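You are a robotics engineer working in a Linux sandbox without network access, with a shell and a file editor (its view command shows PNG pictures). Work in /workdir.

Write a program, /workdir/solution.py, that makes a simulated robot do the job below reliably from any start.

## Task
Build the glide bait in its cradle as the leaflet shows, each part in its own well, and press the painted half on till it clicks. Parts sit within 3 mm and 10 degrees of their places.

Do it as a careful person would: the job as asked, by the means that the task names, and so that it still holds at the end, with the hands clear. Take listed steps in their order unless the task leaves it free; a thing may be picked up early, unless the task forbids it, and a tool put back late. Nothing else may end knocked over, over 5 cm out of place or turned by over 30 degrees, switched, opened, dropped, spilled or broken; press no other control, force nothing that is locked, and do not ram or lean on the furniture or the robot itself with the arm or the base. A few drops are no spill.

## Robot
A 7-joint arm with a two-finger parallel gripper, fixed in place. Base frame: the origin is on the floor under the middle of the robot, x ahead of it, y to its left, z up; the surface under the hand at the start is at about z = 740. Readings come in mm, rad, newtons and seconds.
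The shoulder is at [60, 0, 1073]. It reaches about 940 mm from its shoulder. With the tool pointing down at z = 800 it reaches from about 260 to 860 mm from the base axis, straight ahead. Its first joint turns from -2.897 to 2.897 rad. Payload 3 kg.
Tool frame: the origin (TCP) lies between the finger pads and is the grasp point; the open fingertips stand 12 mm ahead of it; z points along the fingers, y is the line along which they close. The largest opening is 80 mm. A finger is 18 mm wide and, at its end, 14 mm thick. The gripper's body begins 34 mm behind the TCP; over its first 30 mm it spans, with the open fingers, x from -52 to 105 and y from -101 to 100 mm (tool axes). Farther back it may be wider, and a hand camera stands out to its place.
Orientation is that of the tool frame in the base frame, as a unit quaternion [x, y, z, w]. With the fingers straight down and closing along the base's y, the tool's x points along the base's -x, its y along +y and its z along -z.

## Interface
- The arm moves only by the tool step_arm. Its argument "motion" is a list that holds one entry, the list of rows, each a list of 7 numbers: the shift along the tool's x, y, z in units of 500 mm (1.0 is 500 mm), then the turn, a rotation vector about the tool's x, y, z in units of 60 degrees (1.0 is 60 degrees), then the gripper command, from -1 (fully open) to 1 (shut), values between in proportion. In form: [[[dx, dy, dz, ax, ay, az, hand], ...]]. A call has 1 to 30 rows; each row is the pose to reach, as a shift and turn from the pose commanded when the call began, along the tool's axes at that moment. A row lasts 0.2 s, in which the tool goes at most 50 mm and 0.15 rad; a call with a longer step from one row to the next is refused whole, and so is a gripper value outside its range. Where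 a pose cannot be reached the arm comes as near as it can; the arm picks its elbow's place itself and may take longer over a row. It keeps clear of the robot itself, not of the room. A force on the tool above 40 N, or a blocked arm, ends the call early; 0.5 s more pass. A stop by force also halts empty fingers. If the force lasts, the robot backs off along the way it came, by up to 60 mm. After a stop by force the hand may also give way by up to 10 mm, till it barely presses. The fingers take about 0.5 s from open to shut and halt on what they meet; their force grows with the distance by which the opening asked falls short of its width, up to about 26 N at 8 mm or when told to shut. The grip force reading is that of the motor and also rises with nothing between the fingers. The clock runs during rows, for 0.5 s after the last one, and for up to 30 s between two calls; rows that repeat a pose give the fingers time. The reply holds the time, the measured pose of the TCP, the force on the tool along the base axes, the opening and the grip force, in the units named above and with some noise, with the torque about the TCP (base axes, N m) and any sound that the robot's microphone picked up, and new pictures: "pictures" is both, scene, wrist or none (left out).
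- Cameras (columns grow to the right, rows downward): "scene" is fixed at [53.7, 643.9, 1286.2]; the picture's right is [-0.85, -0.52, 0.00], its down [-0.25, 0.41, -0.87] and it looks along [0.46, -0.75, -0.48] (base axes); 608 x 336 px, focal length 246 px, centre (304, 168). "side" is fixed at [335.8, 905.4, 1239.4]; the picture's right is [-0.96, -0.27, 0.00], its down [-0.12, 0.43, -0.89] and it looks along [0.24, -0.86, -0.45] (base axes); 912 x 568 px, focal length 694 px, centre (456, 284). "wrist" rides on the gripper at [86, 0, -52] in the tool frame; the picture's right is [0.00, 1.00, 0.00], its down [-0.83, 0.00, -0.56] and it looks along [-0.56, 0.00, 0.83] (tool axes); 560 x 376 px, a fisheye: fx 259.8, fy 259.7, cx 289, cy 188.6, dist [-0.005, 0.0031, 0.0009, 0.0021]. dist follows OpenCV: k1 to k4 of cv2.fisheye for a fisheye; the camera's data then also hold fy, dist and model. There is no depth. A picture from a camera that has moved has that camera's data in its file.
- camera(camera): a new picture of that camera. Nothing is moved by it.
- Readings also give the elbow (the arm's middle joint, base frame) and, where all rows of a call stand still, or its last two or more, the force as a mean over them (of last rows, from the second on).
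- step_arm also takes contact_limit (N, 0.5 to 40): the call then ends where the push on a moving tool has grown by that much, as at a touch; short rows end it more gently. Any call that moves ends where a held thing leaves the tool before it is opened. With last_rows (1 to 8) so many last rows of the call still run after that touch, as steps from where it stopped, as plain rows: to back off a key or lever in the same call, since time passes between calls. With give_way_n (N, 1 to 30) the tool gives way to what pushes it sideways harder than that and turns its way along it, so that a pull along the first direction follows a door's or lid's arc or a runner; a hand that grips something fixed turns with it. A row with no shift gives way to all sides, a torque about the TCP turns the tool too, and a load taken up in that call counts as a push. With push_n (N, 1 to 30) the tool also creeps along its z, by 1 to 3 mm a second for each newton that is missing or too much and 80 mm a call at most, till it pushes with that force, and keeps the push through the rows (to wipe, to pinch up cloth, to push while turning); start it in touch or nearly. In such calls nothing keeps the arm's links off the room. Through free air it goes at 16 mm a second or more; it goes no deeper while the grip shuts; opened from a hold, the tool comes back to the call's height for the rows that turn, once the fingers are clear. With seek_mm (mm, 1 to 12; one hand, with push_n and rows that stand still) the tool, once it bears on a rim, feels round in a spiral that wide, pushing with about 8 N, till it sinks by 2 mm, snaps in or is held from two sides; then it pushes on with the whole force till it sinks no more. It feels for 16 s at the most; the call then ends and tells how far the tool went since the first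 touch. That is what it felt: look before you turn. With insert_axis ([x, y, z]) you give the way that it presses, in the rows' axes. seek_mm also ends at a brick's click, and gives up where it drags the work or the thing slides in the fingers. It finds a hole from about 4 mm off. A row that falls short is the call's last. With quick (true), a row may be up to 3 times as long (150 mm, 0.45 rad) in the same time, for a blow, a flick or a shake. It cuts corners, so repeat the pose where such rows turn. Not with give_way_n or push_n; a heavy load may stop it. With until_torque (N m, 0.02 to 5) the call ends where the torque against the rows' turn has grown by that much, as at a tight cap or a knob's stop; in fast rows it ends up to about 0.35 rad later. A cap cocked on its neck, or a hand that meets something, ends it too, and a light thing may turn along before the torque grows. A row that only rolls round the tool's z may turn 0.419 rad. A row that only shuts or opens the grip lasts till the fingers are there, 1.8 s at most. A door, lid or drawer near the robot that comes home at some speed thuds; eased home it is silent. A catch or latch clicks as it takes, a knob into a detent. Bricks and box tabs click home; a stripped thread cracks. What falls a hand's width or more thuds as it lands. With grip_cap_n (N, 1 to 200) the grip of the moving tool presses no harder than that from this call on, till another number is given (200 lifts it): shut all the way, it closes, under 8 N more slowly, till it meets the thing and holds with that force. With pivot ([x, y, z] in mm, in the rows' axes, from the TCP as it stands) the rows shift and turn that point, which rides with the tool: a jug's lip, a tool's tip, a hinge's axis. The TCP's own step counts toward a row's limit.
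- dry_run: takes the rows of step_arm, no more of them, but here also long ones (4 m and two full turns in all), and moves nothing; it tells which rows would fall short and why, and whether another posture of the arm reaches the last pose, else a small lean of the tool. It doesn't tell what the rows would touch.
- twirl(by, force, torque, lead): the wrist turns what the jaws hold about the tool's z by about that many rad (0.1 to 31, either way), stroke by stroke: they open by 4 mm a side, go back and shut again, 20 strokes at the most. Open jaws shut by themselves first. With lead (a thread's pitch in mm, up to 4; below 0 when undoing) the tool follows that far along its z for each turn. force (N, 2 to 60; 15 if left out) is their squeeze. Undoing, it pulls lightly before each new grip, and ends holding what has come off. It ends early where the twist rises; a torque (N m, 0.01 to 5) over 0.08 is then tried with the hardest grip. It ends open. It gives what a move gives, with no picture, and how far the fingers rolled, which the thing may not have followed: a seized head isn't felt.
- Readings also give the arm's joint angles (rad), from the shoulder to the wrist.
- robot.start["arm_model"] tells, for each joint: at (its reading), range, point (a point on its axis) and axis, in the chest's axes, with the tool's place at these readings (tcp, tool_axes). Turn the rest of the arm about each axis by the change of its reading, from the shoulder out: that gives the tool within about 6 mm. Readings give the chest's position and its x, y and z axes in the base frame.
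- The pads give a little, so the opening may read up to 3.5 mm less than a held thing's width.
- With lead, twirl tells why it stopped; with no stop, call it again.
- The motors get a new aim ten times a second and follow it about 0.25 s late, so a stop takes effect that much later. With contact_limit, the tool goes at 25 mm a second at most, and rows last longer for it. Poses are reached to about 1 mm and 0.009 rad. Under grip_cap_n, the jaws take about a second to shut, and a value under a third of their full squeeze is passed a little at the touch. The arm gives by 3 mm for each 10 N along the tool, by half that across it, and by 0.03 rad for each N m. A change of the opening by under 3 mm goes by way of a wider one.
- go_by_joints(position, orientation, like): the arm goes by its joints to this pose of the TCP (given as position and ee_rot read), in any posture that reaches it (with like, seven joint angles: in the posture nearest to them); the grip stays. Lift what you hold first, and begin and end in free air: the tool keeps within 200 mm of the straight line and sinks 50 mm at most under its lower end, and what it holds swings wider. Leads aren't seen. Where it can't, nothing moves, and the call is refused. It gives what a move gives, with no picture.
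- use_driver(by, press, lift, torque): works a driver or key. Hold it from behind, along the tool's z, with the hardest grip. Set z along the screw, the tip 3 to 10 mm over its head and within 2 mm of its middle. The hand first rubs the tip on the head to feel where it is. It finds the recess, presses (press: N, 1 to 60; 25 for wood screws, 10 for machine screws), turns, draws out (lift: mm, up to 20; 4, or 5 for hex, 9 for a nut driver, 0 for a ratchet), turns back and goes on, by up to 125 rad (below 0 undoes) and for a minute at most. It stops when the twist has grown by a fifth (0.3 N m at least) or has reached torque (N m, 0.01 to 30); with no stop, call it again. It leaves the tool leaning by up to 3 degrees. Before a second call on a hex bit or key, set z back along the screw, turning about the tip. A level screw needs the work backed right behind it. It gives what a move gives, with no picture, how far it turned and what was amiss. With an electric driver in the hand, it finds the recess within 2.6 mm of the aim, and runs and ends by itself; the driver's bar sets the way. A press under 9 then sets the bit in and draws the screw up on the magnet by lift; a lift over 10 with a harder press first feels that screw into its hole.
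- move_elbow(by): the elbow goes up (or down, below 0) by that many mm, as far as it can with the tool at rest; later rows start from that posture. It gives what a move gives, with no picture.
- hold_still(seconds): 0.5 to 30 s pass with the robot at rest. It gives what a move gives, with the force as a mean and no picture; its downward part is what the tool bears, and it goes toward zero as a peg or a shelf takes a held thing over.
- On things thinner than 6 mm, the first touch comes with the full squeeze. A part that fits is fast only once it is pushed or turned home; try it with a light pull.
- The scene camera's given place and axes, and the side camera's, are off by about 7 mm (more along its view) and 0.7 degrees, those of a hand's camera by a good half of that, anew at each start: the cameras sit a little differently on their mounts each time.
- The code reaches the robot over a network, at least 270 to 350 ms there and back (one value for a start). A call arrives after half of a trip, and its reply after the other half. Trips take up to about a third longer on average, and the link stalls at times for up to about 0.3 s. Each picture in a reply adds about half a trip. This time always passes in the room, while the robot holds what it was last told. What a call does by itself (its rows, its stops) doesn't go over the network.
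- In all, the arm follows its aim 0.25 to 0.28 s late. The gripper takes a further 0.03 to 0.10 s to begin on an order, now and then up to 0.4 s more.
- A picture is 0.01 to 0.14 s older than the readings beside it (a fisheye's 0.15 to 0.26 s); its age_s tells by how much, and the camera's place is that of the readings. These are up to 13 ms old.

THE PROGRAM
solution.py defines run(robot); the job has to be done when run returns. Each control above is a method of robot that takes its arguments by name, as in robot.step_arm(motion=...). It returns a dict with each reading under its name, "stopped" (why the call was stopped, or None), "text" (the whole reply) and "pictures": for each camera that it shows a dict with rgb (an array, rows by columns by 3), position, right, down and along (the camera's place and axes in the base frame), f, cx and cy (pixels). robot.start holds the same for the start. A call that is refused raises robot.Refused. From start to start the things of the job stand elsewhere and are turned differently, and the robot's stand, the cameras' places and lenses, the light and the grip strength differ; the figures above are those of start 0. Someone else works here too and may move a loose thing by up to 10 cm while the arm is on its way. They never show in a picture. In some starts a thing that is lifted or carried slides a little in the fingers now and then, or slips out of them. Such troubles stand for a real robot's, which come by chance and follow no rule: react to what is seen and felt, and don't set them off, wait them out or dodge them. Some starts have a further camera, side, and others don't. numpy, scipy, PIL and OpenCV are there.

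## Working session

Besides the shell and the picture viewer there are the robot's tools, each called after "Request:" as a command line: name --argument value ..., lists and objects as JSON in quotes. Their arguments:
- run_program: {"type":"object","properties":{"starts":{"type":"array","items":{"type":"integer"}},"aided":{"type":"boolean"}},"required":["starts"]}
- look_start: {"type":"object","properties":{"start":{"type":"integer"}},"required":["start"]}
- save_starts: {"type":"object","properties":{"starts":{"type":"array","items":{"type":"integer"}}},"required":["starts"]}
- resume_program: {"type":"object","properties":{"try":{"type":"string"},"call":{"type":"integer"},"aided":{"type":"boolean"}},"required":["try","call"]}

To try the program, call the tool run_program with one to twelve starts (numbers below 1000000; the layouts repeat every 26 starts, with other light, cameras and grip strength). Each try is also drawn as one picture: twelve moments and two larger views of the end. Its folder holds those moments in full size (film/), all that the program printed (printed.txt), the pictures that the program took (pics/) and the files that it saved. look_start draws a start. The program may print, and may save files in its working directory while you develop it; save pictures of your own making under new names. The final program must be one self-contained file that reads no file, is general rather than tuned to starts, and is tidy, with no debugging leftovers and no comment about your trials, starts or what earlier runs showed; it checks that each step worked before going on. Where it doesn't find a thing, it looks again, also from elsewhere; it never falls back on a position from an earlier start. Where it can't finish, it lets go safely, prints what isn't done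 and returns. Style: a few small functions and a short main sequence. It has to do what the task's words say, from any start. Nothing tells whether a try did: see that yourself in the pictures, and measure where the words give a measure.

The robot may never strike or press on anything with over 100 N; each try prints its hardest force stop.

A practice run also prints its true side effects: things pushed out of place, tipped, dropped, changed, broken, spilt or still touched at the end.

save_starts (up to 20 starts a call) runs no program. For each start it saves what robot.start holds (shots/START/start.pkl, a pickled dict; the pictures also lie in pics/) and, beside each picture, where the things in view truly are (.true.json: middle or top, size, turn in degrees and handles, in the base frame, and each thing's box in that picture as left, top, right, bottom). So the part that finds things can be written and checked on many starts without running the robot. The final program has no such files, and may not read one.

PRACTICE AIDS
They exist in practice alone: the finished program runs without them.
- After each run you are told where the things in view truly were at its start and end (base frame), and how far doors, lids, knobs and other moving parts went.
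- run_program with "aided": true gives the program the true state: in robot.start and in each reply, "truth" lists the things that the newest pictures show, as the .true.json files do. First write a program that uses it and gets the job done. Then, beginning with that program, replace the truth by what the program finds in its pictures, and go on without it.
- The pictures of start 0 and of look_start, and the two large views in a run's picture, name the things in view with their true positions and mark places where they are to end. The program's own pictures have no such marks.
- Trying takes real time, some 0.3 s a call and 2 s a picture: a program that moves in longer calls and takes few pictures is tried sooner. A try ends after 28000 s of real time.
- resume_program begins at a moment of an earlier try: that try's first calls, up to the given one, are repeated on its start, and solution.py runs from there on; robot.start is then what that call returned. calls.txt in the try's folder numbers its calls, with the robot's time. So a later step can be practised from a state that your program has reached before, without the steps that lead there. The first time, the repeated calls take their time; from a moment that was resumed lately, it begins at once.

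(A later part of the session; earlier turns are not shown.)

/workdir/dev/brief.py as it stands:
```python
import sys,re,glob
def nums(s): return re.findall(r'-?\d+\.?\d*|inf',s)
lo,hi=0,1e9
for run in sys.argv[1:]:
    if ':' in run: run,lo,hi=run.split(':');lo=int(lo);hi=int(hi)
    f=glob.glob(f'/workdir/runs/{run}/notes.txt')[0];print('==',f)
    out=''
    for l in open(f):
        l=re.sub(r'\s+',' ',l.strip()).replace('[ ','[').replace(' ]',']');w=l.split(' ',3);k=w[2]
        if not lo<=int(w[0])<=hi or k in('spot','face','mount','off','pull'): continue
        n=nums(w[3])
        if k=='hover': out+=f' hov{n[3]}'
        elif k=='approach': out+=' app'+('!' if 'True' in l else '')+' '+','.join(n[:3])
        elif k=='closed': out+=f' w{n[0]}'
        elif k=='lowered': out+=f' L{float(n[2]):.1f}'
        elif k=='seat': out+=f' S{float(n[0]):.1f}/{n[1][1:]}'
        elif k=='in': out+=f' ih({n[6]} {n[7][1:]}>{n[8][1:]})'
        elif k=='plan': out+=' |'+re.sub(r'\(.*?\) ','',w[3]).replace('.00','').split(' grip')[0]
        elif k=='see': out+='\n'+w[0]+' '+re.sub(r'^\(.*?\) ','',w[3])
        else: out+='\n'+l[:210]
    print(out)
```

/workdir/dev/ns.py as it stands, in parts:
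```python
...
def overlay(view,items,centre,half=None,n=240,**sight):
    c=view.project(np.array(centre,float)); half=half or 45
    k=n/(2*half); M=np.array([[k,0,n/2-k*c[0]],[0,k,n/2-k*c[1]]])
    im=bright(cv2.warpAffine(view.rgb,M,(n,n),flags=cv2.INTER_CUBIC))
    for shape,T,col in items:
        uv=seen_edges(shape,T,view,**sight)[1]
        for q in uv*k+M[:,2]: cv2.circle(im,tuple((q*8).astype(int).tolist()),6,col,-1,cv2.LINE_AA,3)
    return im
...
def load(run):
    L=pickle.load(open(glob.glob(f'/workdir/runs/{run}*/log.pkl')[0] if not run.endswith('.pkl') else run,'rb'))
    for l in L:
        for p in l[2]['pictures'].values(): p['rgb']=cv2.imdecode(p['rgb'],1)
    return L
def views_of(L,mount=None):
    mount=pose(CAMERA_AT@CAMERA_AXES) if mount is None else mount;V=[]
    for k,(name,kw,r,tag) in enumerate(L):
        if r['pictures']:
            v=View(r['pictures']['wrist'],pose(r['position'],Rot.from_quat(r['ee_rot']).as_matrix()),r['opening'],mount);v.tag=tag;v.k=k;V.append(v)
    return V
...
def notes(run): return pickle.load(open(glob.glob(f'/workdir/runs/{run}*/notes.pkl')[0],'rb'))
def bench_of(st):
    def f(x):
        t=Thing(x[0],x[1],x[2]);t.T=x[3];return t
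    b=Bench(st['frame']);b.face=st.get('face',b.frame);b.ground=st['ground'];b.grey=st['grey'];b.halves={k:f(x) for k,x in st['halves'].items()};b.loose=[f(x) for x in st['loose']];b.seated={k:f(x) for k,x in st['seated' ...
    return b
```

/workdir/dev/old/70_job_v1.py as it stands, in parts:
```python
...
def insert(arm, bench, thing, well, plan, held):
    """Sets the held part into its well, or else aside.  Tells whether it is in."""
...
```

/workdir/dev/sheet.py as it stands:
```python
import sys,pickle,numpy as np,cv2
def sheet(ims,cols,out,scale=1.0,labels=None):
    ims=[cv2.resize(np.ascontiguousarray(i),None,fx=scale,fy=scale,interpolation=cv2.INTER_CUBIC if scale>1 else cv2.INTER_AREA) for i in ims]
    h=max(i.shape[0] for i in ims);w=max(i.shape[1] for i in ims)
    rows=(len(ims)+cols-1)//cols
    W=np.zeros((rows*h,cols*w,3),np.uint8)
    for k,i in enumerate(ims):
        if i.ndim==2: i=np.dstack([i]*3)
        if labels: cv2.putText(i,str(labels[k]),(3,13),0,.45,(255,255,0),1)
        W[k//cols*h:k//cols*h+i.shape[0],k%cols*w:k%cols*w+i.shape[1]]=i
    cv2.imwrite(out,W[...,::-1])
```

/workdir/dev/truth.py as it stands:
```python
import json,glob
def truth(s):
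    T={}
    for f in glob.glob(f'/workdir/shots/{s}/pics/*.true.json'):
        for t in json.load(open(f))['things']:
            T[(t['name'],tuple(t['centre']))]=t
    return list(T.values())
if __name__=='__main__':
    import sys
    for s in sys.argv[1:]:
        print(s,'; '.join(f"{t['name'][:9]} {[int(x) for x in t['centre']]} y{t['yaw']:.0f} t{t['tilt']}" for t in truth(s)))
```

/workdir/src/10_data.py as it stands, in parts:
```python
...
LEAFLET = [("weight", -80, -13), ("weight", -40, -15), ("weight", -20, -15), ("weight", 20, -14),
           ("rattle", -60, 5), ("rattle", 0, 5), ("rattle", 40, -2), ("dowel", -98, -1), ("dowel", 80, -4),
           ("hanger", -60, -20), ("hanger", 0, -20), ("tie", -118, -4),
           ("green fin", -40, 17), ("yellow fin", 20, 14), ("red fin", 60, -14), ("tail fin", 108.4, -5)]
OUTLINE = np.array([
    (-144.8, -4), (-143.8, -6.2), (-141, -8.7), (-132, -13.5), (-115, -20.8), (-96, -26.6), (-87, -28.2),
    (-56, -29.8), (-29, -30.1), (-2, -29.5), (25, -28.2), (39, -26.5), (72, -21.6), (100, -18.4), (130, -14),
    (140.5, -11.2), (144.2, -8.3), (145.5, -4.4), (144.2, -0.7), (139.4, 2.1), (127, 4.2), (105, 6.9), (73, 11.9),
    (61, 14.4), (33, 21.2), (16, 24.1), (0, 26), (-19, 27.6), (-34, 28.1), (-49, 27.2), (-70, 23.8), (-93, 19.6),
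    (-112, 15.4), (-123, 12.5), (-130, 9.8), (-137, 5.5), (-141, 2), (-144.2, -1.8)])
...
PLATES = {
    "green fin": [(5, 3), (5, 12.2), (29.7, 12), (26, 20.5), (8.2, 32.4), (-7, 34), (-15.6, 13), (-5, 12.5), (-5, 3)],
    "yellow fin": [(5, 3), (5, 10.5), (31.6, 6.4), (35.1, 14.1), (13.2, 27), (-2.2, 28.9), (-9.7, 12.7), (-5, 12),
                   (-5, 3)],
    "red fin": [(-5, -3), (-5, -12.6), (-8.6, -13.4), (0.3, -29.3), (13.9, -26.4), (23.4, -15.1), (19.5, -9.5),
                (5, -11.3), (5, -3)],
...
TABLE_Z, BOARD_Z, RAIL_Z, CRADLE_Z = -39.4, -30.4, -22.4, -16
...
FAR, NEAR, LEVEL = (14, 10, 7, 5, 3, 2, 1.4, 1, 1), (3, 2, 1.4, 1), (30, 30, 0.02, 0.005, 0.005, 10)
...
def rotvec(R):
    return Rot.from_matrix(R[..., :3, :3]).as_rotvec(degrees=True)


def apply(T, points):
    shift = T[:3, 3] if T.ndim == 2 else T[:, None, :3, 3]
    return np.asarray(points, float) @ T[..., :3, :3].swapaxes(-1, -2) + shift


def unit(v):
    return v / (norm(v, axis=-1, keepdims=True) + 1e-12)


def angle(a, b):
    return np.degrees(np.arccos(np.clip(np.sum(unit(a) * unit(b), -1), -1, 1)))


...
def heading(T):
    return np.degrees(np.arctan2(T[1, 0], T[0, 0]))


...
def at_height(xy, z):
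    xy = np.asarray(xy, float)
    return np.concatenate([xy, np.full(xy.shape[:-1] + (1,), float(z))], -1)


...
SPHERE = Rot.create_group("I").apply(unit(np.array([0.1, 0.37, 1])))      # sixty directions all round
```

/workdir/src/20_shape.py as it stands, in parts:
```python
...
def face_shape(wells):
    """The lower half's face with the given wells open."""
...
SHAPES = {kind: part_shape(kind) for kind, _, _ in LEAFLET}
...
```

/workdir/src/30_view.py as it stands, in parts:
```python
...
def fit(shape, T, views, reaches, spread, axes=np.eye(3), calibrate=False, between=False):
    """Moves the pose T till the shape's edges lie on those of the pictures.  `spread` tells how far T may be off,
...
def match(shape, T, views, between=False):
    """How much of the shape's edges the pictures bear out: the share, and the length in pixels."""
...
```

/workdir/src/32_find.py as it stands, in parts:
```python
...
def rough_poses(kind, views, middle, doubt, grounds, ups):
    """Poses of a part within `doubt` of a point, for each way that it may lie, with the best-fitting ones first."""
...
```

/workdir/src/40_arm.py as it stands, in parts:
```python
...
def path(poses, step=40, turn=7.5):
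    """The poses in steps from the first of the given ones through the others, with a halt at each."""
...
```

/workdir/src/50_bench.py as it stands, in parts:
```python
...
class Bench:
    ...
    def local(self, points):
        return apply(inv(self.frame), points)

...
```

View /tmp/a.png

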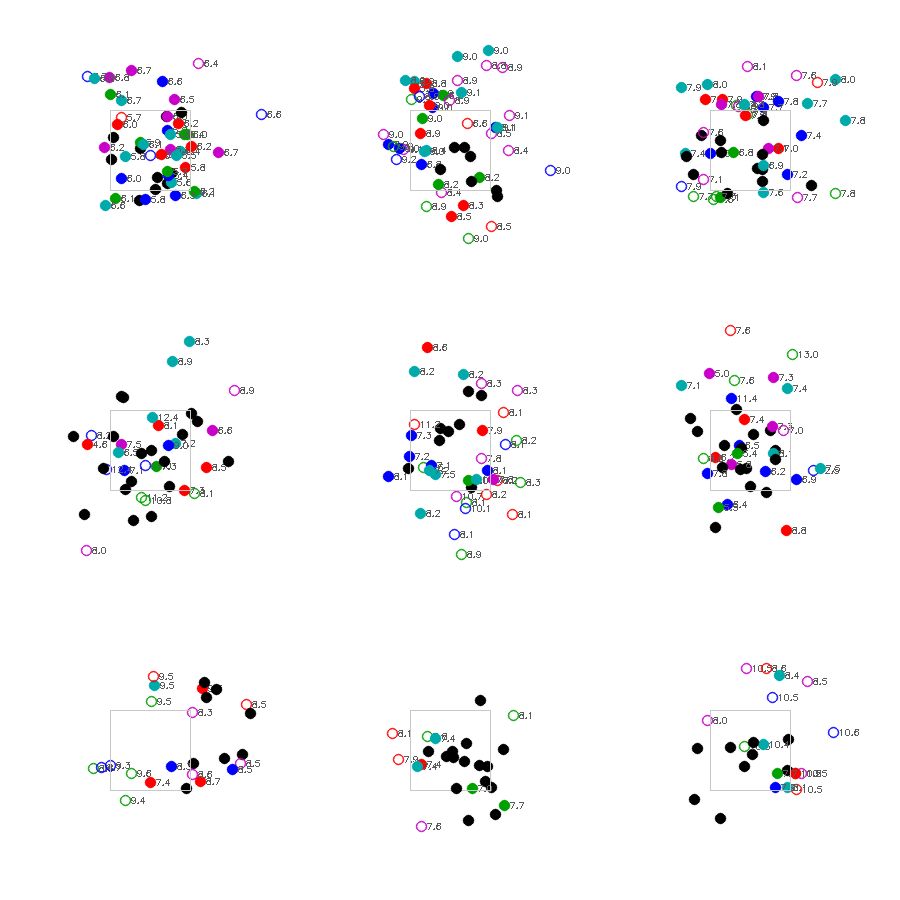

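```bash
cd /workdir; cat > /tmp/ie2.py <<'E'
import sys;sys.path.insert(0,'dev')
from ns import *
np.set_printoptions(precision=1)
for s in (27,30,32):
    N,S=notes(f'022_start{s}');L=load(f'022_start{s}');V={v.k:v for v in views_of(L,S[0]['mount'])};b=bench_of(S[0])
    tr=[n for n in N if n[2]=='TRY'];shape=face_shape(LEAFLET)
    for a,nx in zip(tr,tr[1:]):
        kind,method,first,last,F,sh=a[3]['data']
        if method!='seek': continue
        k=min(k for k in V if k>a[0])
        T=fit(shape,b.frame@F,[V[k]],(5,*NEAR),(2,2,2,2,1,1));D=inv(b.frame)@T
        print(s,kind[:3],first,last,np.array(L[a[0]][2]['ft_force']),'%.0fs'%(L[a[0]][2]['t']-L[a[0]-1][2]['t']),'|',F[:2,3],'%.1f'%heading(F),'>',D[:3,3],rotvec(D),'%.2f'%match(shape,T,[V[k]])[0],(L[a[0]][2]['stopped'] or '')[17:40])
E
python3 /tmp/ie2.py
```

```text
27 red [-0.7 -1.2  6.7] [ 1.2  2.  -1.1] [ 0.1 -0.2  0.9] 7s | [-0.8 -1.9] 0.1 > [-0.6 -1.1  0.2] [-0.   0.1  0.2] 0.94  it sank and bears agai
27 red [0.8 0.  6.4] [ 1.  -1.4 -1.3] [-0.2  1.4  0.3] 8s | [-0.1 -0.4] 0.2 > [ 0.2 -1.6  0.3] [-0.2  0.   0.2] 0.93  it sank and bears agai
27 red [0.5 0.8 5.6] [ 0.2  2.7 -1.5] [-0.3 -0.6  0.9] 6s | [ 0.1 -1.8] 0.3 > [-0.5  0.2  0.2] [-0.1  0.1 -0.1] 0.94  it sank and bears agai
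27 red [1.2 1.1 6.1] [ 0.7  0.1 -1.3] [0.2 0.  2. ] 4s | [ 0.2 -0.8] -0.4 > [ 0.3 -1.   0.1] [-0.1  0.  -0.1] 0.94  it sank and bears agai
27 red [-0.6  0.2  5.8] [-1.6 -1.4 -1.3] [ 1.4 -0.2 -0.7] 8s | [ 0.4 -0.8] 0.4 > [-0.8 -1.5  0.2] [-0.1  0.   0.1] 0.93  it sank and bears agai
27 red [0.7 0.1 5.5] [-2.   0.2 -1.4] [-0.1 -1.9  1.3] 8s | [-0.1 -1.6] 0.2 > [-0.9 -1.5  0.1] [-0.1  0.1 -0. ] 0.94  it sank and bears agai
27 red [-1.1  1.4  6.6] [-0.2  0.1 -1.3] [-0.4  0.2  1.3] 5s | [-1.1 -1.3] 0.1 > [-1.  -1.1  0.2] [-0.1  0.   0.1] 0.94  it sank and bears agai
27 red [ 0.5 -0.4  5.8] [-0.7 -1.4 -1.3] [ 0.3  0.7 -0.3] 8s | [-0.9 -0.7] 0.3 > [-0.9 -1.5  0.4] [-0.2  0.   0. ] 0.94  it sank and bears agai
27 red [-1.4 -1.8  6.8] [-1.1 -1.  -1.3] [ 0.5 -0.8  0.3] 3s | [ 0.3 -0.9] 0.2 > [-0.3 -1.5  0.1] [-0.2  0.   0.1] 0.94  it sank and bears agai
27 red [-0.2 -0.1  6.1] [-1.6  2.5 -1.5] [-0.1 -1.1  1.6] 6s | [ 0.3 -1.9] 0.2 > [ 0.3 -1.9  0.2] [-0.   0.   0.2] 0.00  it sank and bears agai
27 han [ 1.  -2.7  8.3] [ 0.2 -0.7  0. ] [ 0.2 -0.1  0.9] 4s | [ 0.1 -0.9] -0.5 > [-0.4 -1.5  0.1] [ 0.1  0.1 -0.1] 0.93  it sank and bears agai
27 han [ 0.6 -0.2  7.2] [ 1.6  2.6 -0.1] [0.  0.9 1.1] 6s | [-0.8 -1.3] -0.1 > [ 0.4  0.5 -0.1] [ 0.1  0.  -0.3] 0.94  it sank and bears agai
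27 han [ 0.1 -0.8 12.4] [0.1 4.8 2.4] [-0.9 -1.2  2. ] 8s | [-0.7  0.5] -0.5 > [ 0.4 -1.7 -0.1] [ 0.1  0.  -0.1] 0.92  it sank and bears agai
27 han [ 0.6 -2.2  8.9] [ 1.2 -4.9  1.5] [ 0.  -0.8  1.9] 15s | [-0.7  0. ] -0.3 > [ 0.1  0.4 -0.1] [ 0.1  0.1 -0.3] 0.92  it sank and bears agai
27 han [-0.8  0.1  6.5] [-0.3 -1.5 -0.1] [ 0.6 -0.3  1.4] 5s | [0.2 0.1] -0.3 > [ 0.3 -0.  -0.1] [ 0.1  0.1 -0.5] 0.94  it sank and bears agai
27 wei [ 0.1 -1.6  9.5] [ 2.  -0.2  1.5] [-0.3 -0.3 -0.2] 4s | [-0.8 -0.1] -0.3 > [-0.8 -0.9  0.3] [ 0.  -0.3 -1. ] 0.96  it sank and bears agai
30 red [ 1.  -2.5  9. ] [0.1 0.2 1. ] [ 0.5 -0.7  0.1] 6s | [ 0.7 -1.5] 0.1 > [ 0.7 -2.3  0.8] [0.6 0.  0.2] 0.83  it sank and bears agai
30 red [ 0.2 -2.3  9. ] [-1.6 -8.5 -5.5] [0.4 0.  1.2] 15s | [ 0.4 -1.2] 0.3 > [-0.1  3.1  2.4] [ 8.4  1.1 -3.6] 0.69  it sank and bears agai
30 red [-0.6  0.   8.4] [1.8 1.7 1.3] [-0.1 -1.1  0.6] 8s | [-0.2 -1.9] 0.1 > [ 1.2 -1.9  1. ] [ 0.2 -0.1  0.4] 0.81  it sank and bears agai
30 red [-0.6  0.   9. ] [-0.4  2.   1.3] [-0.6 -0.1  0.1] 7s | [-0.8 -1.3] 0.5 > [-0.2 -1.1  1. ] [ 0.4 -0.1 -0.1] 0.82  it sank and bears agai
30 red [-0.9 -1.7  8.9] [ 0.7 -0.2  1.1] [ 0.1 -0.6  0. ] 5s | [ 0.5 -1.2] 0.2 > [ 0.7 -2.4  0.7] [0.7 0.1 0.2] 0.81  it sank and bears agai
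30 red [ 0.3 -1.4  9.1] [-2.1 -7.6 -5.2] [ 0.   0.1 -0.2] 12s | [-0.8 -0.1] -0.0 > [-0.3  2.5  2.6] [ 6.7  1.  -3.7] 0.68  it sank and bears agai
30 red [-1.1 -1.7  8.9] [-0.9  1.5  1.1] [-0.4 -1.4  0.8] 7s | [ 0.1 -0.8] -0.0 > [-0.4 -1.7  1. ] [ 0.5 -0.   0.6] 0.83  it sank and bears agai
30 red [ 1.2 -0.6  9.1] [1.3 2.6 1.1] [-0.4  0.2  0.3] 8s | [ 0.4 -1.1] 0.4 > [ 0.4 -1.1  0.1] [-0.   0.   0.4] 0.00  it sank and bears agai
30 han [ 0.3 -1.9  8.2] [ 0.1 -0.1  0.2] [0.3 0.7 0.6] 6s | [ 0.4 -1.8] 0.3 > [ 0.6 -1.1  0.2] [0.1 0.1 0.7] 0.94  it sank and bears agai
30 han [-0.4  0.6  7.5] [1.  0.3 0.3] [-0.9  1.6  0.1] 7s | [ 0.2 -1.7] 0.5 > [ 1.  -1.2  0.2] [0.1 0.1 0.8] 0.94  it sank and bears agai
30 han [-0.9 -2.   8.2] [-1.5 -0.4  0.4] [ 0.1  0.4 -0.1] 4s | [ 0.3 -1. ] 0.7 > [-0.4 -1.7  0.4] [0.2 0.1 0.1] 0.94  it sank and bears agai
30 han [ 0.7  0.7 10.7] [-1.6  4.9  3.1] [-0.1  0.1  0.1] 9s | [ 1.9 -3.7] -0.3 > [-0.4 -2.2  0.2] [0.2 0.1 0.1] 0.93  it sank and bears agai
30 han [-0.5  0.5  7.2] [-0.8  0.5  0.2] [-0.2  0.   0.7] 4s | [ 0.7 -1.5] -0.1 > [ 1.  -0.1  0.2] [0.1 0.1 0. ] 0.94  it sank and bears agai
30 han [-0.7  1.6  8.2] [-2.  -1.8  0.1] [0.  0.3 0.6] 6s | [ 1.  -0.6] 0.3 > [ 1.  -0.6  0.1] [0.  0.  0.3] 0.00  it sank and bears agai
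30 wei [-0.8  0.4  7.4] [-0.1  0.2  0.2] [ 0.1 -0.2  1.6] 3s | [-0.5 -2.3] 0.1 > [-0.6 -2.4  0.2] [ 0.2 -0.2 -0. ] 0.96  it sank and bears agai
30 wei [-0.4 -0.3  7.4] [ 2.1 -0.4 -0. ] [-1.1  0.4  1.5] 7s | [-0.5 -1.1] -0.4 > [ 0.5 -1.8  0.4] [ 0.1 -0.2  0.4] 0.97  it sank and bears agai
32 red [-1.6  0.1  7.4] [-1.2  2.2  0.1] [ 0.3 -0.1  0.5] 7s | [-0.8 -1.2] 0.1 > [-1.2  0.6  0.2] [ 0.4 -0.1 -0. ] 0.83  it sank and bears agai
32 red [0.3 1.1 7.6] [ 0.4  1.3 -0.2] [ 0.  -0.3 -0.2] 3s | [-0.2 -0.3] 0.2 > [-0.   1.   0.1] [ 0.5 -0.  -0. ] 0.83  it sank and bears agai
32 red [ 2.1 -1.8  8. ] [-1.   0.2 -0.1] [-0.2 -1.1  1.1] 6s | [-0.7 -1.1] 0.3 > [-1.2 -1.3  0.1] [ 0.4 -0.   0. ] 0.83  it sank and bears agai
32 red [-1.1 -1.6  8. ] [-0.7  2.7 -0.1] [-1.2 -0.5  1.6] 7s | [-0.2 -1.4] 0.2 > [-0.5  0.6  0.1] [ 0.4 -0.1 -0.1] 0.82  it sank and bears agai
32 red [-1.7 -1.6  7.9] [-0.5 -0.1 -0.4] [0.6 1.3 1.4] 4s | [-0.1 -1.1] 0.1 > [-0.5 -1.3 -0. ] [ 0.5 -0.   0.1] 0.84  it sank and bears agai
32 red [ 2.4 -0.7  7.8] [ 0.2  0.4 -0.2] [ 0.8 -0.1  1.4] 5s | [-0.1 -1.5] 0.2 > [ 0.  -1.3  0.1] [0.5 0.1 0.2] 0.84  it sank and bears agai
32 red [0.3 0.4 6.9] [-1.9 -0.6 -0.2] [0.5 0.5 0.5] 8s | [ 0.2 -1.1] 0.1 > [-1.1 -1.2 -0. ] [ 0.6 -0.  -0. ] 0.84  it sank and bears agai
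32 red [ 1.4 -1.2  7.7] [-0.3 -0.9 -0.1] [-0.2 -0.5  0.7] 5s | [ 0.  -0.4] 0.1 > [-0.2 -0.9 -0.1] [ 0.6 -0.   0.4] 0.84  it sank and bears agai
32 red [-0.1 -1.1  7.8] [-0.6 -0.6 -0.2] [-0.7 -0.3  1.2] 3s | [-0.3 -1.1] 0.5 > [-0.3 -1.1 -0. ] [ 0.  -0.   0.5] 0.00  it sank and bears agai
32 han [1.8 0.5 7.5] [ 0.4  1.1 -0.5] [-0.5  0.3 -0.1] 4s | [ 0.  -1.9] 0.1 > [ 0.2 -1.8  0.7] [ 1.3 -0.1  0.1] 0.88  it sank and bears agai
32 han [ 0.9 -1.5  7.4] [ 2.4 -6.7 -6.1] [-0.5  0.5  0.4] 9s | [-0.7 -1.7] 0.1 > [-0.3  1.   0.2] [ 5.1  0.3 -1.3] 0.93  it sank and bears agai
32 han [-1.7 -1.6  7.1] [ 3.5 -0.8  1.6] [-0.5 -0.5  0.1] 9s | [ 0.  -1.5] 0.1 > [2.6 0.9 3.3] [ 0.9 -0.6  0.4] 0.93  it sank and bears agai
32 han [0.6 0.1 8.1] [0.5 0.1 0.6] [0.5 0.  1. ] 3s | [ 3.  -0.9] 2.4 > [ 3.1 -0.7  3.1] [ 0.9 -0.8  1.1] 0.91  it sank and bears agai
32 wei [ 0.3 -0.1 10.4] [-3.9 -1.1  0.8] [0.7 0.9 1.1] 14s | [2.6 3.2] 1.1 > [ 0.3 -1.2 -0.1] [ 0.3 -0.   0.1] 0.87  it sank and bears agai
32 wei [0.9 0.9 8.1] [0.7 0.  0.5] [-0.1  1.8  0.5] 8s | [ 0.2 -1.4] 0.2 > [ 0.4 -1.2 -0. ] [ 0.2 -0.1  0.2] 0.86  it sank and bears agai
```

```bash
cd /workdir; python3 dev/brief.py 021_start37:225:330 | cut -c1-250; python3 - <<'E'
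import sys;sys.path.insert(0,'dev')
from ns import *
L=load('021_start37');N,S=notes('021_start37');b=bench_of(S[-1])
V={v.k:v for v in views_of(L,S[0]['mount'])}
p=np.array([339,657,762.]);print(b.local(p))
ims=[overlay(V[k],[],p,75,330) for k in V if V[k].tag=='locate' and k>300][:6]
cv2.imwrite('/tmp/a.png',np.vstack([np.hstack(ims[:3]),np.hstack(ims[3:6])])[...,::-1])
for k,(n,kw,r,t) in enumerate(L):
    if 'out of reach' in r['text'] or (r['stopped'] and 'left' in r['stopped']): print(k,t,len(kw['motion'][0]),b.local(r['position']),r['joint angles'],r['text'].split('chest axes')[1][54:])
E
```

```text
== /workdir/runs/021_start37/notes.txt

225 0.42 tie [222.3 3.6 -21.8] up [0.02 0.01 1.] 0.71 [0.3 -0.5] |insert 1.86 6 14 lean 0 0 hov0.55 app -0.66,0.24,0.03 w5.20 ih(5.96 .33>.85) L8.0 ih(2.59 .48>.80) L0.2 S0.0/.69
241 1.00 green fin [-384.7 191.3 -29.8] up [0. 0.02 1.] 0.87 [-0.3 -0.9] |park 5.64 None 22 lean 33.95 33.95 hov0.72 app -0.38,0.39,0.13 w11.60
248 t816 TROUBLE green fin the arm fell short
249 t817 HEARD thud
252 3 green fin [-74.1 -172.5 -30.1] up [-0.01 -0.27 0.96] 0.84 [-0.3 -0.7]
254 3 green fin [-74.2 -172.7 -29.2] up [-0.01 -0.28 0.96] 0.81 [-0.3 -0.7] |insert 1.88 12 20 lean 10.40 6 hov0.86 app -0.11,-0.02,-0.46 w11.00 ih(4.17 .74>.77) L8.3 ih(2.07 .73>.76) L0.8 S0.9/.73
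270 1.00 yellow fin [-234.9 46.4 -20.7] up [-0.02 -0.01 1.] 0.86 [0.3 -1.9] |insert 1.34 6 14 lean 0 0 hov0.81 app -0.04,0.53,0.32 w4.70
276 t902 TROUBLE yellow fin stopped in row 11: the held thing left the tool; the commanded pose is now the measured one
280 3 yellow fin [-40.1 19.6 6.4] up [0.04 -0.16 -0.99] 0.51 [-0.3 -0.7]
281 3 yellow fin [-40.1 19.2 6.5] up [0.02 -0.2 -0.98] 0.45 [-0.3 -0.9]
282 3 yellow fin [-39.3 18.2 6.6] up [-0.17 -0.13 0.98] 0.43 [-0.3 -0.8]
302 t1047 stock ((red -223 160 1.00) (tai -388 84 1.00) (yel -219 100 1.00) (wei -231 277 0.40) (wei 252 297 0.31) (wei -225 309 0.17) (wei 251 328 0.28))
304 1.00 yellow fin [-212.7 81. -20.3] up [-0.03 -0.34 -0.94] 0.44 [0.3 -1.4]
305 1.00 yellow fin [-220.3 82. -15.] up [-0.32 -0.34 -0.88] 0.39 [0.2 -1.1]
306 1.00 yellow fin [-215.7 82.3 -17.] up [-0.15 -0.42 -0.9] 0.36 [0.3 -1.6]
326 t1179 stock ((red -223 160 1.00) (tai -388 84 1.00) (yel -219 100 1.00) (wei -438 163 0.40) (wei 376 225 0.17) (wei 264 250 0.21) (wei -203 254 0.19) (wei -225 284 0.30) (wei 238 298 0.22))
328 1.00 yellow fin [-212.6 80.8 -19.6] up [-0.05 -0.33 -0.94] 0.43 [0.2 -1.4]
329 1.00 yellow fin [-216.2 83.1 -16.8] up [-0.19 -0.41 -0.89] 0.38 [0.3 -1.6]
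330 1.00 yellow fin [-215.7 82.6 -16.5] up [-0.17 -0.41 -0.9] 0.37 [0.3 -1.6]
[-225.91   94.93  -17.01]
248 carry 8 [ -91.93 -162.8    73.99] [1.618, 0.264, -0.464, 2.901, 0.009, -0.571, -3.255]  1.0]]
276 carry 18 [-62.31  25.32  47.89] [0.737, 0.534, 0.222, 2.025, -0.199, 0.595, -1.14] .0001, 0.0001, 1.0]]
stopped in row 11: the held thing left the tool; the commanded pose is now the measured one
```

View /tmp/a.png

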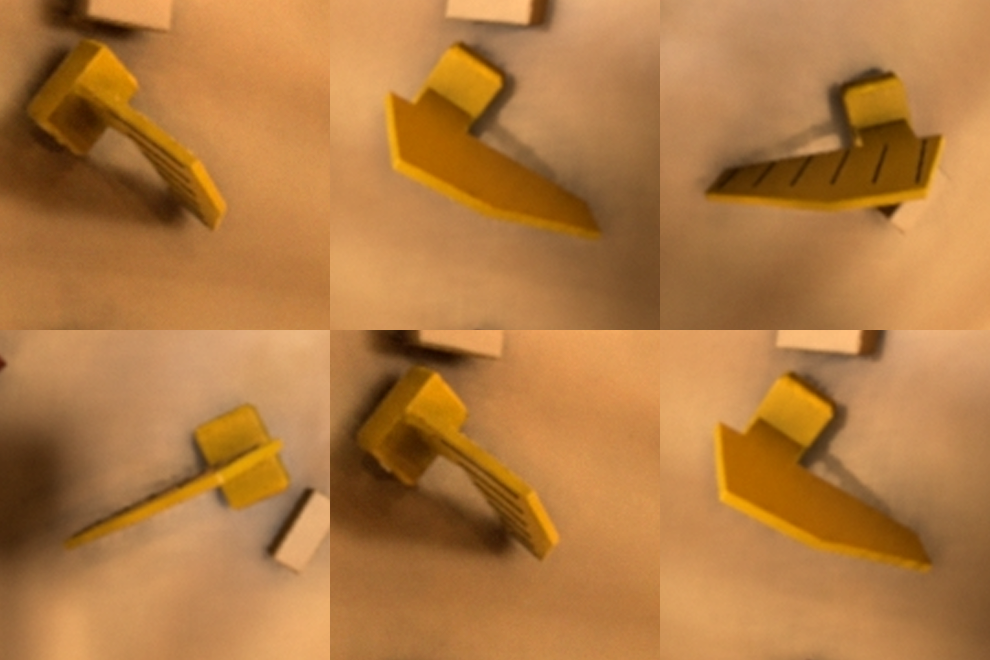

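```bash
cd /workdir; cat > /tmp/t1.py <<'E'
import sys,time;sys.path.insert(0,'dev')
from ns import *
from scipy.spatial import ConvexHull
L=load('021_start37');N,S=notes('021_start37');b=bench_of(S[-1])
V={v.k:v for v in views_of(L,S[0]['mount'])}
views=[V[k] for k in (303,304,305)]
mid=apply(b.frame,(-219,100,-21))
t=time.time();r=rough_poses('yellow fin',views,mid,6,[b.frame[2,3]+BOARD_Z],SPHERE)[:10]
f=[fit(SHAPES['yellow fin'],T,views,NEAR,(10,10,10,20,20,20)) for T in r]
for T in f[:6]: print(b.local(T[:3,3]),T[2,:3],match(SHAPES['yellow fin'],T,views))
print(time.time()-t)
for kind in ['hanger','tie',*PLATES]:
    P=SHAPES[kind].points;H=ConvexHull(P)
    com=unit(P.mean(0)*(1,1,0))*2
    out=[]
    for eq in H.equations:
        n=eq[:3];foot=com-n*(n@com+eq[3])
        if (H.equations[:,:3]@foot+H.equations[:,3]).max()<0.05 and not any(angle(-n,o)<8 for o in out): out.append(-n)
    print(kind,com,np.round(out,2).tolist())
E
python3 /tmp/t1.py
cat > /tmp/ie3.py <<'E'
import sys;sys.path.insert(0,'dev')
from ns import *
np.set_printoptions(precision=1)
for s in (27,30,32):
    N,S=notes(f'022_start{s}');L=load(f'022_start{s}');V={v.k:v for v in views_of(L,S[0]['mount'])};b=bench_of(S[0])
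    tr=[n for n in N if n[2]=='TRY'];shape=face_shape(LEAFLET);was=False
    for a in tr[:-1]:
        kind,method,first,last,F,sh=a[3]['data']
        k=min(k for k in V if k>a[0])
        if V[k].tag!='exp': continue
        T=fit(shape,b.frame@F,[V[k]],(5,*NEAR),(2,2,2,2,1,1));D=inv(b.frame)@T
        up=apply(D,at_height(OUTLINE,0))[:,2];now=abs(up).max()>2.2
        if now!=was: print(s,a[0],kind[:3],method,first,last,'>',D[:3,3],rotvec(D),'%.2f'%match(shape,T,[V[k]])[0],'UP' if now else 'down')
        was=now
        del V[k].tensor
E
python3 /tmp/ie3.py
```

```text
[-212.52   85.96  -25.23] [-0.34  0.94  0.02] (np.float64(0.8355868144285113), np.float64(1238.7531780127542))
[-212.52   85.96  -25.23] [-0.34  0.94  0.02] (np.float64(0.8355608536191339), np.float64(1238.751706018269))
[-212.49   86.01  -25.26] [-0.33  0.94  0.02] (np.float64(0.8332579004939815), np.float64(1238.7659360197254))
[-212.5    86.    -25.25] [-0.33  0.94  0.02] (np.float64(0.834134863670558), np.float64(1238.767406553228))
[-212.54   85.93  -25.23] [-0.34  0.94  0.01] (np.float64(0.8373942473654724), np.float64(1238.7385393726252))
[-212.51   85.96  -25.23] [-0.34  0.94  0.02] (np.float64(0.835644228287226), np.float64(1238.7206172000144))
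27.721923351287842
hanger [-0. -2.  0.] [[0.55, 0.44, 0.72], [-0.99, 0.16, -0.0], [-0.55, 0.44, 0.72], [0.99, 0.16, 0.0], [0.42, -0.36, 0.84], [-0.42, -0.36, 0.84], [-0.42, -0.36, -0.84], [0.42, -0.36, -0.84], [0.0, 0.41, -0.91], [0.0, 0.44, 0.9], [-1.0, 0.0, -0.0], [0.0, 0.0, 1.0], [-0.0, -1.0, -0.0], [-0.0, -0.0, -1.0], [1.0, 0.0, 0.0]]
tie [-2. -0.  0.] [[-0.01, -1.0, 0.0], [0.26, -0.2, -0.95], [0.26, 0.2, -0.95], [-0.01, 1.0, -0.0], [-0.71, -0.0, -0.71], [-1.0, -0.0, -0.0], [-0.0, -0.0, 1.0], [-0.71, 0.0, 0.71], [0.0, -0.0, -1.0]]
green fin [0.56 1.92 0.  ] [[0.66, -0.0, 0.75], [0.65, 0.09, -0.76], [-0.42, 0.31, -0.85], [-0.48, 0.3, 0.83], [-0.0, -0.28, 0.96], [-0.0, 0.0, 1.0], [0.87, 0.49, 0.0], [-0.0, -0.22, -0.98], [0.0, 1.0, -0.0], [-0.0, -0.0, -1.0]]
yellow fin [1.17 1.62 0.  ] [[-0.0, -0.32, 0.95], [0.66, -0.3, 0.69], [-0.0, -0.26, -0.97], [-0.39, 0.34, 0.86], [0.98, 0.2, 0.0], [0.0, 1.0, 0.0], [-0.0, 0.0, -1.0], [-0.0, -0.0, 1.0]]
red fin [ 0.73 -1.86  0.  ] [[-0.4, -0.4, 0.82], [0.63, 0.35, 0.69], [0.0, 0.26, -0.97], [-0.57, -0.19, 0.8], [-0.0, 0.32, 0.95], [-0.4, -0.4, -0.82], [-0.53, -0.24, -0.81], [0.48, 0.3, -0.83], [0.99, -0.13, 0.0], [-0.0, -1.0, -0.0], [0.0, 0.0, 1.0], [0.0, 0.0, -1.0]]
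tail fin [2. 0. 0.] [[0.0, -0.39, 0.92], [0.0, 0.32, -0.95], [0.0, -0.32, -0.95], [-0.0, 0.39, 0.92], [0.26, -0.97, -0.0], [0.26, 0.97, 0.0], [1.0, 0.0, 0.0], [0.0, -0.0, -1.0], [0.71, 0.0, -0.71], [-0.0, -0.0, 1.0], [0.71, 0.0, 0.71]]
27 371 han hard [ 0.2 -0.6  8.1] [0.  0.1 1.4] > [-0.5 -2.2  1.5] [-7.4  0.8  1. ] 0.95 UP
27 376 han give [1.1 1.1 8.1] [1.2 0.6 7.9] > [-0.8 -1.2  0. ] [ 0.1  0.  -0.2] 0.94 down
27 395 han hard [0.9 1.  7.3] [0.5 0.8 0.6] > [ 2.7 -1.1  2.5] [-3.3 -0.2  1.8] 0.48 UP
27 415 han seek [ 0.1 -0.8 12.4] [0.1 4.8 2.4] > [ 0.4 -1.7 -0.1] [ 0.1  0.  -0.1] 0.92 down
27 419 han none [0.5 0.9 2.3] [0.5 0.9 2.3] > [ 0.4 -2.5  1.9] [-7.6  0.8  1.1] 0.96 UP
27 423 han none [-0.6  1.   1.7] [-0.6  1.   1.7] > [ 0.4 -1.7 -0.1] [ 0.1  0.  -0.1] 0.93 down
27 443 han hard [1.4 0.4 8.5] [0.7 0.2 4.3] > [ 0.4 -2.4  1.7] [-7.6  0.8  0.9] 0.96 UP
27 453 han push [-0.1  0.4 11. ] [-0.   1.1  6.4] > [-0.2 -1.3 -0.2] [ 0.2  0.1 -0. ] 0.95 down
30 104 red seek [ 0.2 -2.3  9. ] [-1.6 -8.5 -5.5] > [-0.1  3.1  2.4] [ 8.4  1.1 -3.6] 0.69 UP
30 119 red push [-0.7  0.4  6.8] [-1.3 -0.   5.4] > [ 0.2 -1.3  1.3] [ 0.5 -0.1 -0. ] 0.78 down
30 248 red seek [ 0.3 -1.4  9.1] [-2.1 -7.6 -5.2] > [-0.3  2.5  2.6] [ 6.7  1.  -3.7] 0.68 UP
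30 253 red hard [-0.9 -1.5  5.8] [-0.8 -2.2  0.2] > [ 0.  -0.8  0.9] [ 0.5  0.  -0. ] 0.77 down
30 446 han hard [ 0.8 -0.5  7.9] [ 0.4 -0.2  2.9] > [ 3.3 -2.7  2.2] [-3.4 -0.6  2.8] 0.45 UP
30 466 han seek [ 0.7  0.7 10.7] [-1.6  4.9  3.1] > [-0.4 -2.2  0.2] [0.2 0.1 0.1] 0.93 down
32 350 han push [ 1.6  0.5 12.5] [2.3 0.2 7.2] > [-3.  -3.4  3.2] [-1.  -0.   0.7] 0.78 UP
32 355 han wiggle [ 0.6 -1.8  7.3] [ 1.5 -0.9  5.4] > [-0.4 -1.7  1. ] [1.5 0.1 0. ] 0.94 down
32 412 han none [0.  0.9 2.6] [0.  0.9 2.6] > [-3.4 -3.2  2.6] [-5.4  0.  -0.4] 0.67 UP
32 439 han give [-0.8  1.4  5.5] [-0.9  1.   2.5] > [-1.1  0.3  0.6] [ 1.2 -0.2 -0. ] 0.92 down
32 454 han seek [-1.7 -1.6  7.1] [ 3.5 -0.8  1.6] > [2.6 0.9 3.3] [ 0.9 -0.6  0.4] 0.93 UP
32 578 wei seek [ 0.3 -0.1 10.4] [-3.9 -1.1  0.8] > [ 0.3 -1.2 -0.1] [ 0.3 -0.   0.1] 0.87 down
```

```bash
cd /workdir; cat > /tmp/ih.py <<'E'
import sys;sys.path.insert(0,'dev')
from ns import *
import re
np.set_printoptions(precision=1)
out=[]
for s in (26,27,30,32,37):
    N,S=notes(f'021_start{s}');L=load(f'021_start{s}');V={v.k:v for v in views_of(L,S[0]['mount'])}
    first=False
    for i,n in enumerate(N):
        if n[2]=='closed': first=True
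        if n[2]!='in hand' or not first: continue
        first=False
        kind,T0,T=n[3]['kind'],n[3]['T0'],n[3]['T'];v=V[n[0]];held=inv(v.tool)@T0;shape=SHAPES[kind]
        loc=fit(shape,T0,[v],NEAR,(.7,.2,.7,.5,2,.5),held[:3,:3].T,between=True)
        nx=[m[1] for m in N[i:i+8] if m[2]=='lowered'][:1]
        Lz=re.findall(r'-?\d+\.?\d*',nx[0].split('lowered')[1])[2] if nx else ''
        d=lambda X:np.r_[(inv(v.tool)@X-held)[[0,2],3],(held[:3,:3]@rotvec(inv(T0)@X))[1]]
        sh=[match(shape,X,[v],True) for X in (T0,loc,T)]
        out.append((s,n[0],kind,d(loc),d(T),[x[0] for x in sh],[x[1] for x in sh],Lz))
        del v.tensor
pickle.dump(out,open('/tmp/ih.pkl','wb'))
for o in out:
    if o[5][2]-o[5][1]>0.025 or norm(o[3][:2])>1.2 or o[5][1]<0.68: print(o[0],o[1],o[2][:6],o[3],o[4],np.array2string(np.array(o[5]),precision=2),np.array(o[6]).round(),'L',o[7])
for k in ('weight','rattle','dowel','hanger','tie','green fin','yellow fin','red fin','tail fin'):
    a=np.array([o[3] for o in out if o[2]==k]);print(k,len(a),np.median(a,0),np.median(abs(a-np.median(a,0)),0)*1.5)
E
python3 /tmp/ih.py
```

```text
Traceback (most recent call last):
  File "/tmp/ih.py", line 20, in <module>
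    del v.tensor
        ^^^^^^^^
AttributeError: 'View' object has no attribute 'tensor'
```

```bash
cd /workdir; sed -i 's/del v.tensor/v.__dict__.pop("tensor",0)/' /tmp/ih.py; python3 /tmp/ih.py
```

```text
26 86 weight [-0.1 -0.  -0.2] [-0.3  1.4  7.6] [0.81 0.83 0.94] [179. 178. 172.] L 4.4
26 135 rattle [-0.1  0.   0.4] [-3.3  2.6  2.2] [0.74 0.75 0.81] [150. 150. 152.] L 0.34
26 147 rattle [-0.2 -0.1  0.3] [-3.   2.3  1.9] [0.72 0.76 0.87] [150. 147. 149.] L -0.01
26 160 dowel [-0.   0.1  0.3] [-3.5  3.   4.2] [0.79 0.78 0.85] [96. 96. 94.] L 0.04
26 172 dowel [ 0.   0.2 -0.4] [ 4.8 -3.5 -9.8] [0.65 0.67 0.73] [ 82.  93. 110.] L 7.1
26 189 hanger [0.1 0.1 0.2] [-3.4  3.1  1.7] [0.73 0.71 0.78] [115. 121. 108.] L 7.6
26 218 hanger [-0.1 -0.3  0.4] [-0.7  0.1  2.2] [0.66 0.72 0.79] [110. 104. 105.] L -0.71
26 276 red fi [-0.2  0.2  2. ] [ 0.9 -3.2 -2.9] [0.72 0.74 0.78] [241. 239. 239.] L 8.7
26 380 red fi [ 0.1 -0.  -1.4] [-1.3  1.1 -2.9] [0.82 0.85 0.88] [252. 246. 249.] L 7.8
26 405 tail f [ 1.2 -0.5  2.2] [ 1.6 -0.9  2.2] [0.55 0.92 0.91] [442. 452. 454.] L 9.6
27 89 weight [-0.2  0.3 -0.4] [-0.7  0.7 -0.5] [0.79 0.79 0.83] [156. 159. 161.] L 8.9
27 176 weight [ 0.2  0.6 -1.3] [-4.9  4.  -3.7] [0.64 0.75 0.81] [189. 181. 151.] L 4.3
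27 214 rattle [-0.1 -0.2  0.8] [-2.   1.4  2.7] [0.63 0.71 0.74] [160. 160. 166.] L -0.08
27 246 rattle [-0.1  0.   0.9] [-4.1  3.   5.9] [0.74 0.75 0.84] [156. 158. 156.] L 7.9
27 262 dowel [ 0.2  0.5 -0.6] [-3.3  3.4  2. ] [0.57 0.63 0.7 ] [92. 87. 93.] L 0.8
27 310 dowel [-0.1  0.2 -1. ] [-4.1  3.2  1.5] [0.58 0.6  0.72] [90. 85. 94.] L 8.3
27 327 hanger [-0.3 -0.2  0.7] [-4.5 -2.8  2. ] [0.64 0.6  0.73] [126. 119.  91.] L 0.78
27 342 hanger [0.2 0.1 0.6] [ 1.  -0.5  0.8] [0.68 0.69 0.74] [114. 114. 115.] L 0.26
30 123 rattle [-0.6 -0.3  0.2] [-4.7  3.   2.9] [0.68 0.83 0.87] [150. 146. 154.] L -0.15
30 137 rattle [-0.4 -0.1  0.3] [-5.1  3.2  4.5] [0.77 0.76 0.86] [149. 145. 152.] L 0.09
30 149 dowel [ 0.1  0.3 -1.4] [ 1.4 -0.5 -6.7] [0.63 0.7  0.82] [88. 89. 93.] L 0.54
30 161 dowel [-0.3 -0.1 -0.5] [  4.5  -3.5 -11.1] [0.58 0.59 0.75] [ 87.  87. 103.] L 0.29
30 175 hanger [-0.  -0.2  1. ] [-1.   0.2  8.6] [0.82 0.81 0.86] [158. 152. 149.] L 4.3
30 186 hanger [-0.2 -0.3  0.6] [-3.5  2.4  2.6] [0.66 0.72 0.75] [108. 108.  98.] L -0.12
30 202 hanger [0.4 0.2 0.3] [ 1.4 -0.6  0. ] [0.56 0.62 0.65] [109. 121. 122.] L 7.9
30 333 yellow [-0.3  0.5 -0.6] [-1.4  1.8 -0.9] [0.69 0.8  0.83] [255. 275. 261.] L 0.9
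32 62 weight [-0.4 -0.1  0.1] [-1.6  0.8  0.6] [0.78 0.83 0.86] [164. 160. 163.] L 0.62
32 74 weight [-0.2  0.2  0. ] [-4.   3.2  2.5] [0.81 0.82 0.88] [160. 160. 157.] L 0.7
32 86 weight [-0.   0.4  0.5] [-1.4  1.3  1.1] [0.46 0.53 0.56] [153. 158. 156.] L 8.6
32 101 weight [-0.2  0.2 -0.1] [-2.4  1.9  1.2] [0.8  0.77 0.82] [152. 152. 150.] L 0.64
32 113 rattle [-0.6 -0.1  0.2] [-4.1  2.6  2.4] [0.66 0.77 0.84] [162. 158. 156.] L 0.51
32 125 rattle [-0.1  0.3  0.8] [-4.1  3.2  2.3] [0.74 0.77 0.81] [158. 160. 155.] L 7.4
32 140 rattle [-0.2  0.1  0.1] [-2.5  2.   2.3] [0.77 0.74 0.85] [159. 155. 152.] L 0.35
32 153 dowel [-0.5 -0.3 -0.4] [-4.1  2.4  2.4] [0.64 0.71 0.73] [ 96. 101.  99.] L 0.09
32 179 hanger [0.1 0.1 1. ] [-2.4  2.3  3.5] [0.69 0.72 0.75] [140. 139. 136.] L 1.2
32 222 tie [-0.3 -0.  -1.1] [ 2.1 -1.2 -3.7] [0.83 0.83 0.87] [232. 235. 219.] L 4.1
32 234 tie [0.5 0.3 0.3] [ 2.  -0.5  1.4] [0.66 0.62 0.71] [172. 174. 176.] L 0.35
32 261 yellow [-0.1  0.2  0. ] [-1.2  1.2 -0.6] [0.79 0.78 0.81] [292. 280. 286.] L 0.48
32 286 tail f [ 0.7 -0.8  1.5] [ 2.2 -2.   0.5] [0.51 0.8  0.85] [446. 451. 459.] L 10.2
37 63 weight [-0.2  0.2  0.5] [-1.2  0.9  0.8] [0.75 0.75 0.78] [161. 160. 161.] L 0.65
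37 89 weight [-0.1 -0.4 -0.1] [-8.  -2.6  6.8] [0.35 0.37 0.41] [172. 172. 161.] L 4.6
37 126 weight [-0.3 -0.1  0.4] [-1.9  1.   0.7] [0.71 0.78 0.82] [162. 161. 158.] L 0.42
37 153 rattle [-0.2  0.2  0.2] [-2.1  1.7  1.3] [0.82 0.81 0.85] [153. 152. 151.] L 0.47
37 165 rattle [-0.1 -0.   0.7] [-4.4  3.   3. ] [0.6  0.63 0.72] [163. 162. 167.] L 0.01
37 179 dowel [-0.1  0.   1.1] [-0.9  0.6  6.9] [0.8  0.79 0.9 ] [108. 109. 113.] L -0.23
37 191 dowel [-0.   0.2 -1.1] [-3.8  3.3  1.5] [0.66 0.71 0.77] [ 97.  95. 104.] L 0.54
37 204 hanger [1.1 1.3 0.7] [1.9 0.9 1.2] [0.47 0.79 0.8 ] [114. 123. 124.] L 2.7
37 232 tie [0.1 0.1 1.9] [2.1 3.5 3.2] [0.33 0.38 0.85] [194. 187. 207.] L 8.
37 261 green  [0.1 0.1 0. ] [ 1.3 -3.5 -4.4] [0.74 0.74 0.77] [333. 331. 330.] L 8.3
weight 25 [-0.1  0.1  0.1] [0.2 0.2 0.4]
rattle 15 [-0.2 -0.1  0.3] [0.2 0.1 0.2]
dowel 10 [-0.   0.2 -0.5] [0.1 0.2 0.5]
hanger 12 [ 0.  -0.   0.6] [0.3 0.3 0.4]
tie 7 [0.1 0.1 0.2] [0.2 0.2 0.4]
green fin 7 [ 0.1 -0.3  0. ] [0.4 0.2 0.8]
yellow fin 4 [-0.3  0.1 -0.2] [0.2 0.3 0.5]
red fin 12 [-0.2  0.   0.6] [0.2 0.2 1. ]
tail fin 5 [ 0.1 -0.5  1. ] [0.4 0.5 0.7]
```

```bash
cd /workdir; python3 - <<'E'
import sys;sys.path.insert(0,'dev')
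from ns import *
ims=[]
for run,ks in (('021_start27',(75,89,92,108)),('021_start37',(204,232,235,89))):
    L=load(run);N,S=notes(run)
    V={v.k:v for v in views_of(L,S[0]['mount'])};b=bench_of(S[3])
    ih={n[0]:n for n in N if n[2]=='in hand'}
    for k in ks:
        v=V[k];n=ih[k]
        F=fit(face_shape(LEAFLET),b.face,[v],(5,*NEAR),(1,1,.02,.005,.005,.4))
        ims.append(overlay(v,[(SHAPES[n[3]['kind']],n[3]['T0'],(0,255,0)),(face_shape(LEAFLET),F,(0,255,255))],n[3]['T0'][:3,3]-(0,0,8),50,330,between=True))
cv2.imwrite('/tmp/a.png',np.vstack([np.hstack(ims[:4]),np.hstack(ims[4:])])[...,::-1])
E
grep -E "^(8[1-9]|9[0-9]|10[0-7]) " runs/021_start27/notes.txt | grep -v " off " | cut -c1-150
```

```text
81 t297 see (weight hanger tie) 0.60 weight [364.1 207.7 -20.6] up [ 0.   -0.02  1.  ] 0.68 [ 0.1 -0.1]
81 t297 plan (weight -20 -15) insert 0.71 12 20.00 lean 0.00 0.00 grip [ 0.   0.  14.4]
84 t318 hover [0.05 0.02 0.13] (0.65 200.02)
85 t321 approach False [ 0.82 -0.13 -0.16] (0.00 0.50 0.50)
86 t322 closed 10.50 12 (0.10 0.90 0.20)
89 t330 in hand [-0.73  0.01  0.66] [ 0.17 -0.5   0.  ] 1.08 0.79 0.83 10.50
89 t330 face [-1.3  0.3  0. ] -0.27 (0.96 1249.58)
91 t334 lowered [1.2 0.6 8.9] (0.20 -0.50 0.10) True
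92 t336 in hand [-2.7  0.   2.4] [0.1 1.  0. ] 3.79 0.76 0.81 10.50
92 t336 face [-1.1  0.4  0. ] -0.30 (0.95 1260.34)
94 t340 lowered [0.3 0.2 8.2] (-0.70 -0.80 0.20) True
95 t342 in hand [-2.7  0.   2.4] [0.17 0.99 0.  ] 3.79 0.76 0.81 10.50
95 t342 face [-1.   0.4  0. ] -0.29 (0.94 1254.52)
97 t346 lowered [-0.  -0.1  8.6] (-0.60 -0.10 0.60) True
99 t348 lowered [ 0.3 -0.1  9.1] (0.30 -0.70 0.50) True
101 t351 lowered [-0.2  0.5  8.8] (-1.70 -0.80 0.70) True
103 t354 lowered [0.8 0.7 9. ] (-0.30 -0.80 -0.30) True
105 t357 lowered [0.6 0.8 8.7] (-0.60 -1.50 1.70) True
107 t359 lowered [1.  0.8 8.2] (-0.30 1.30 0.20) True
```

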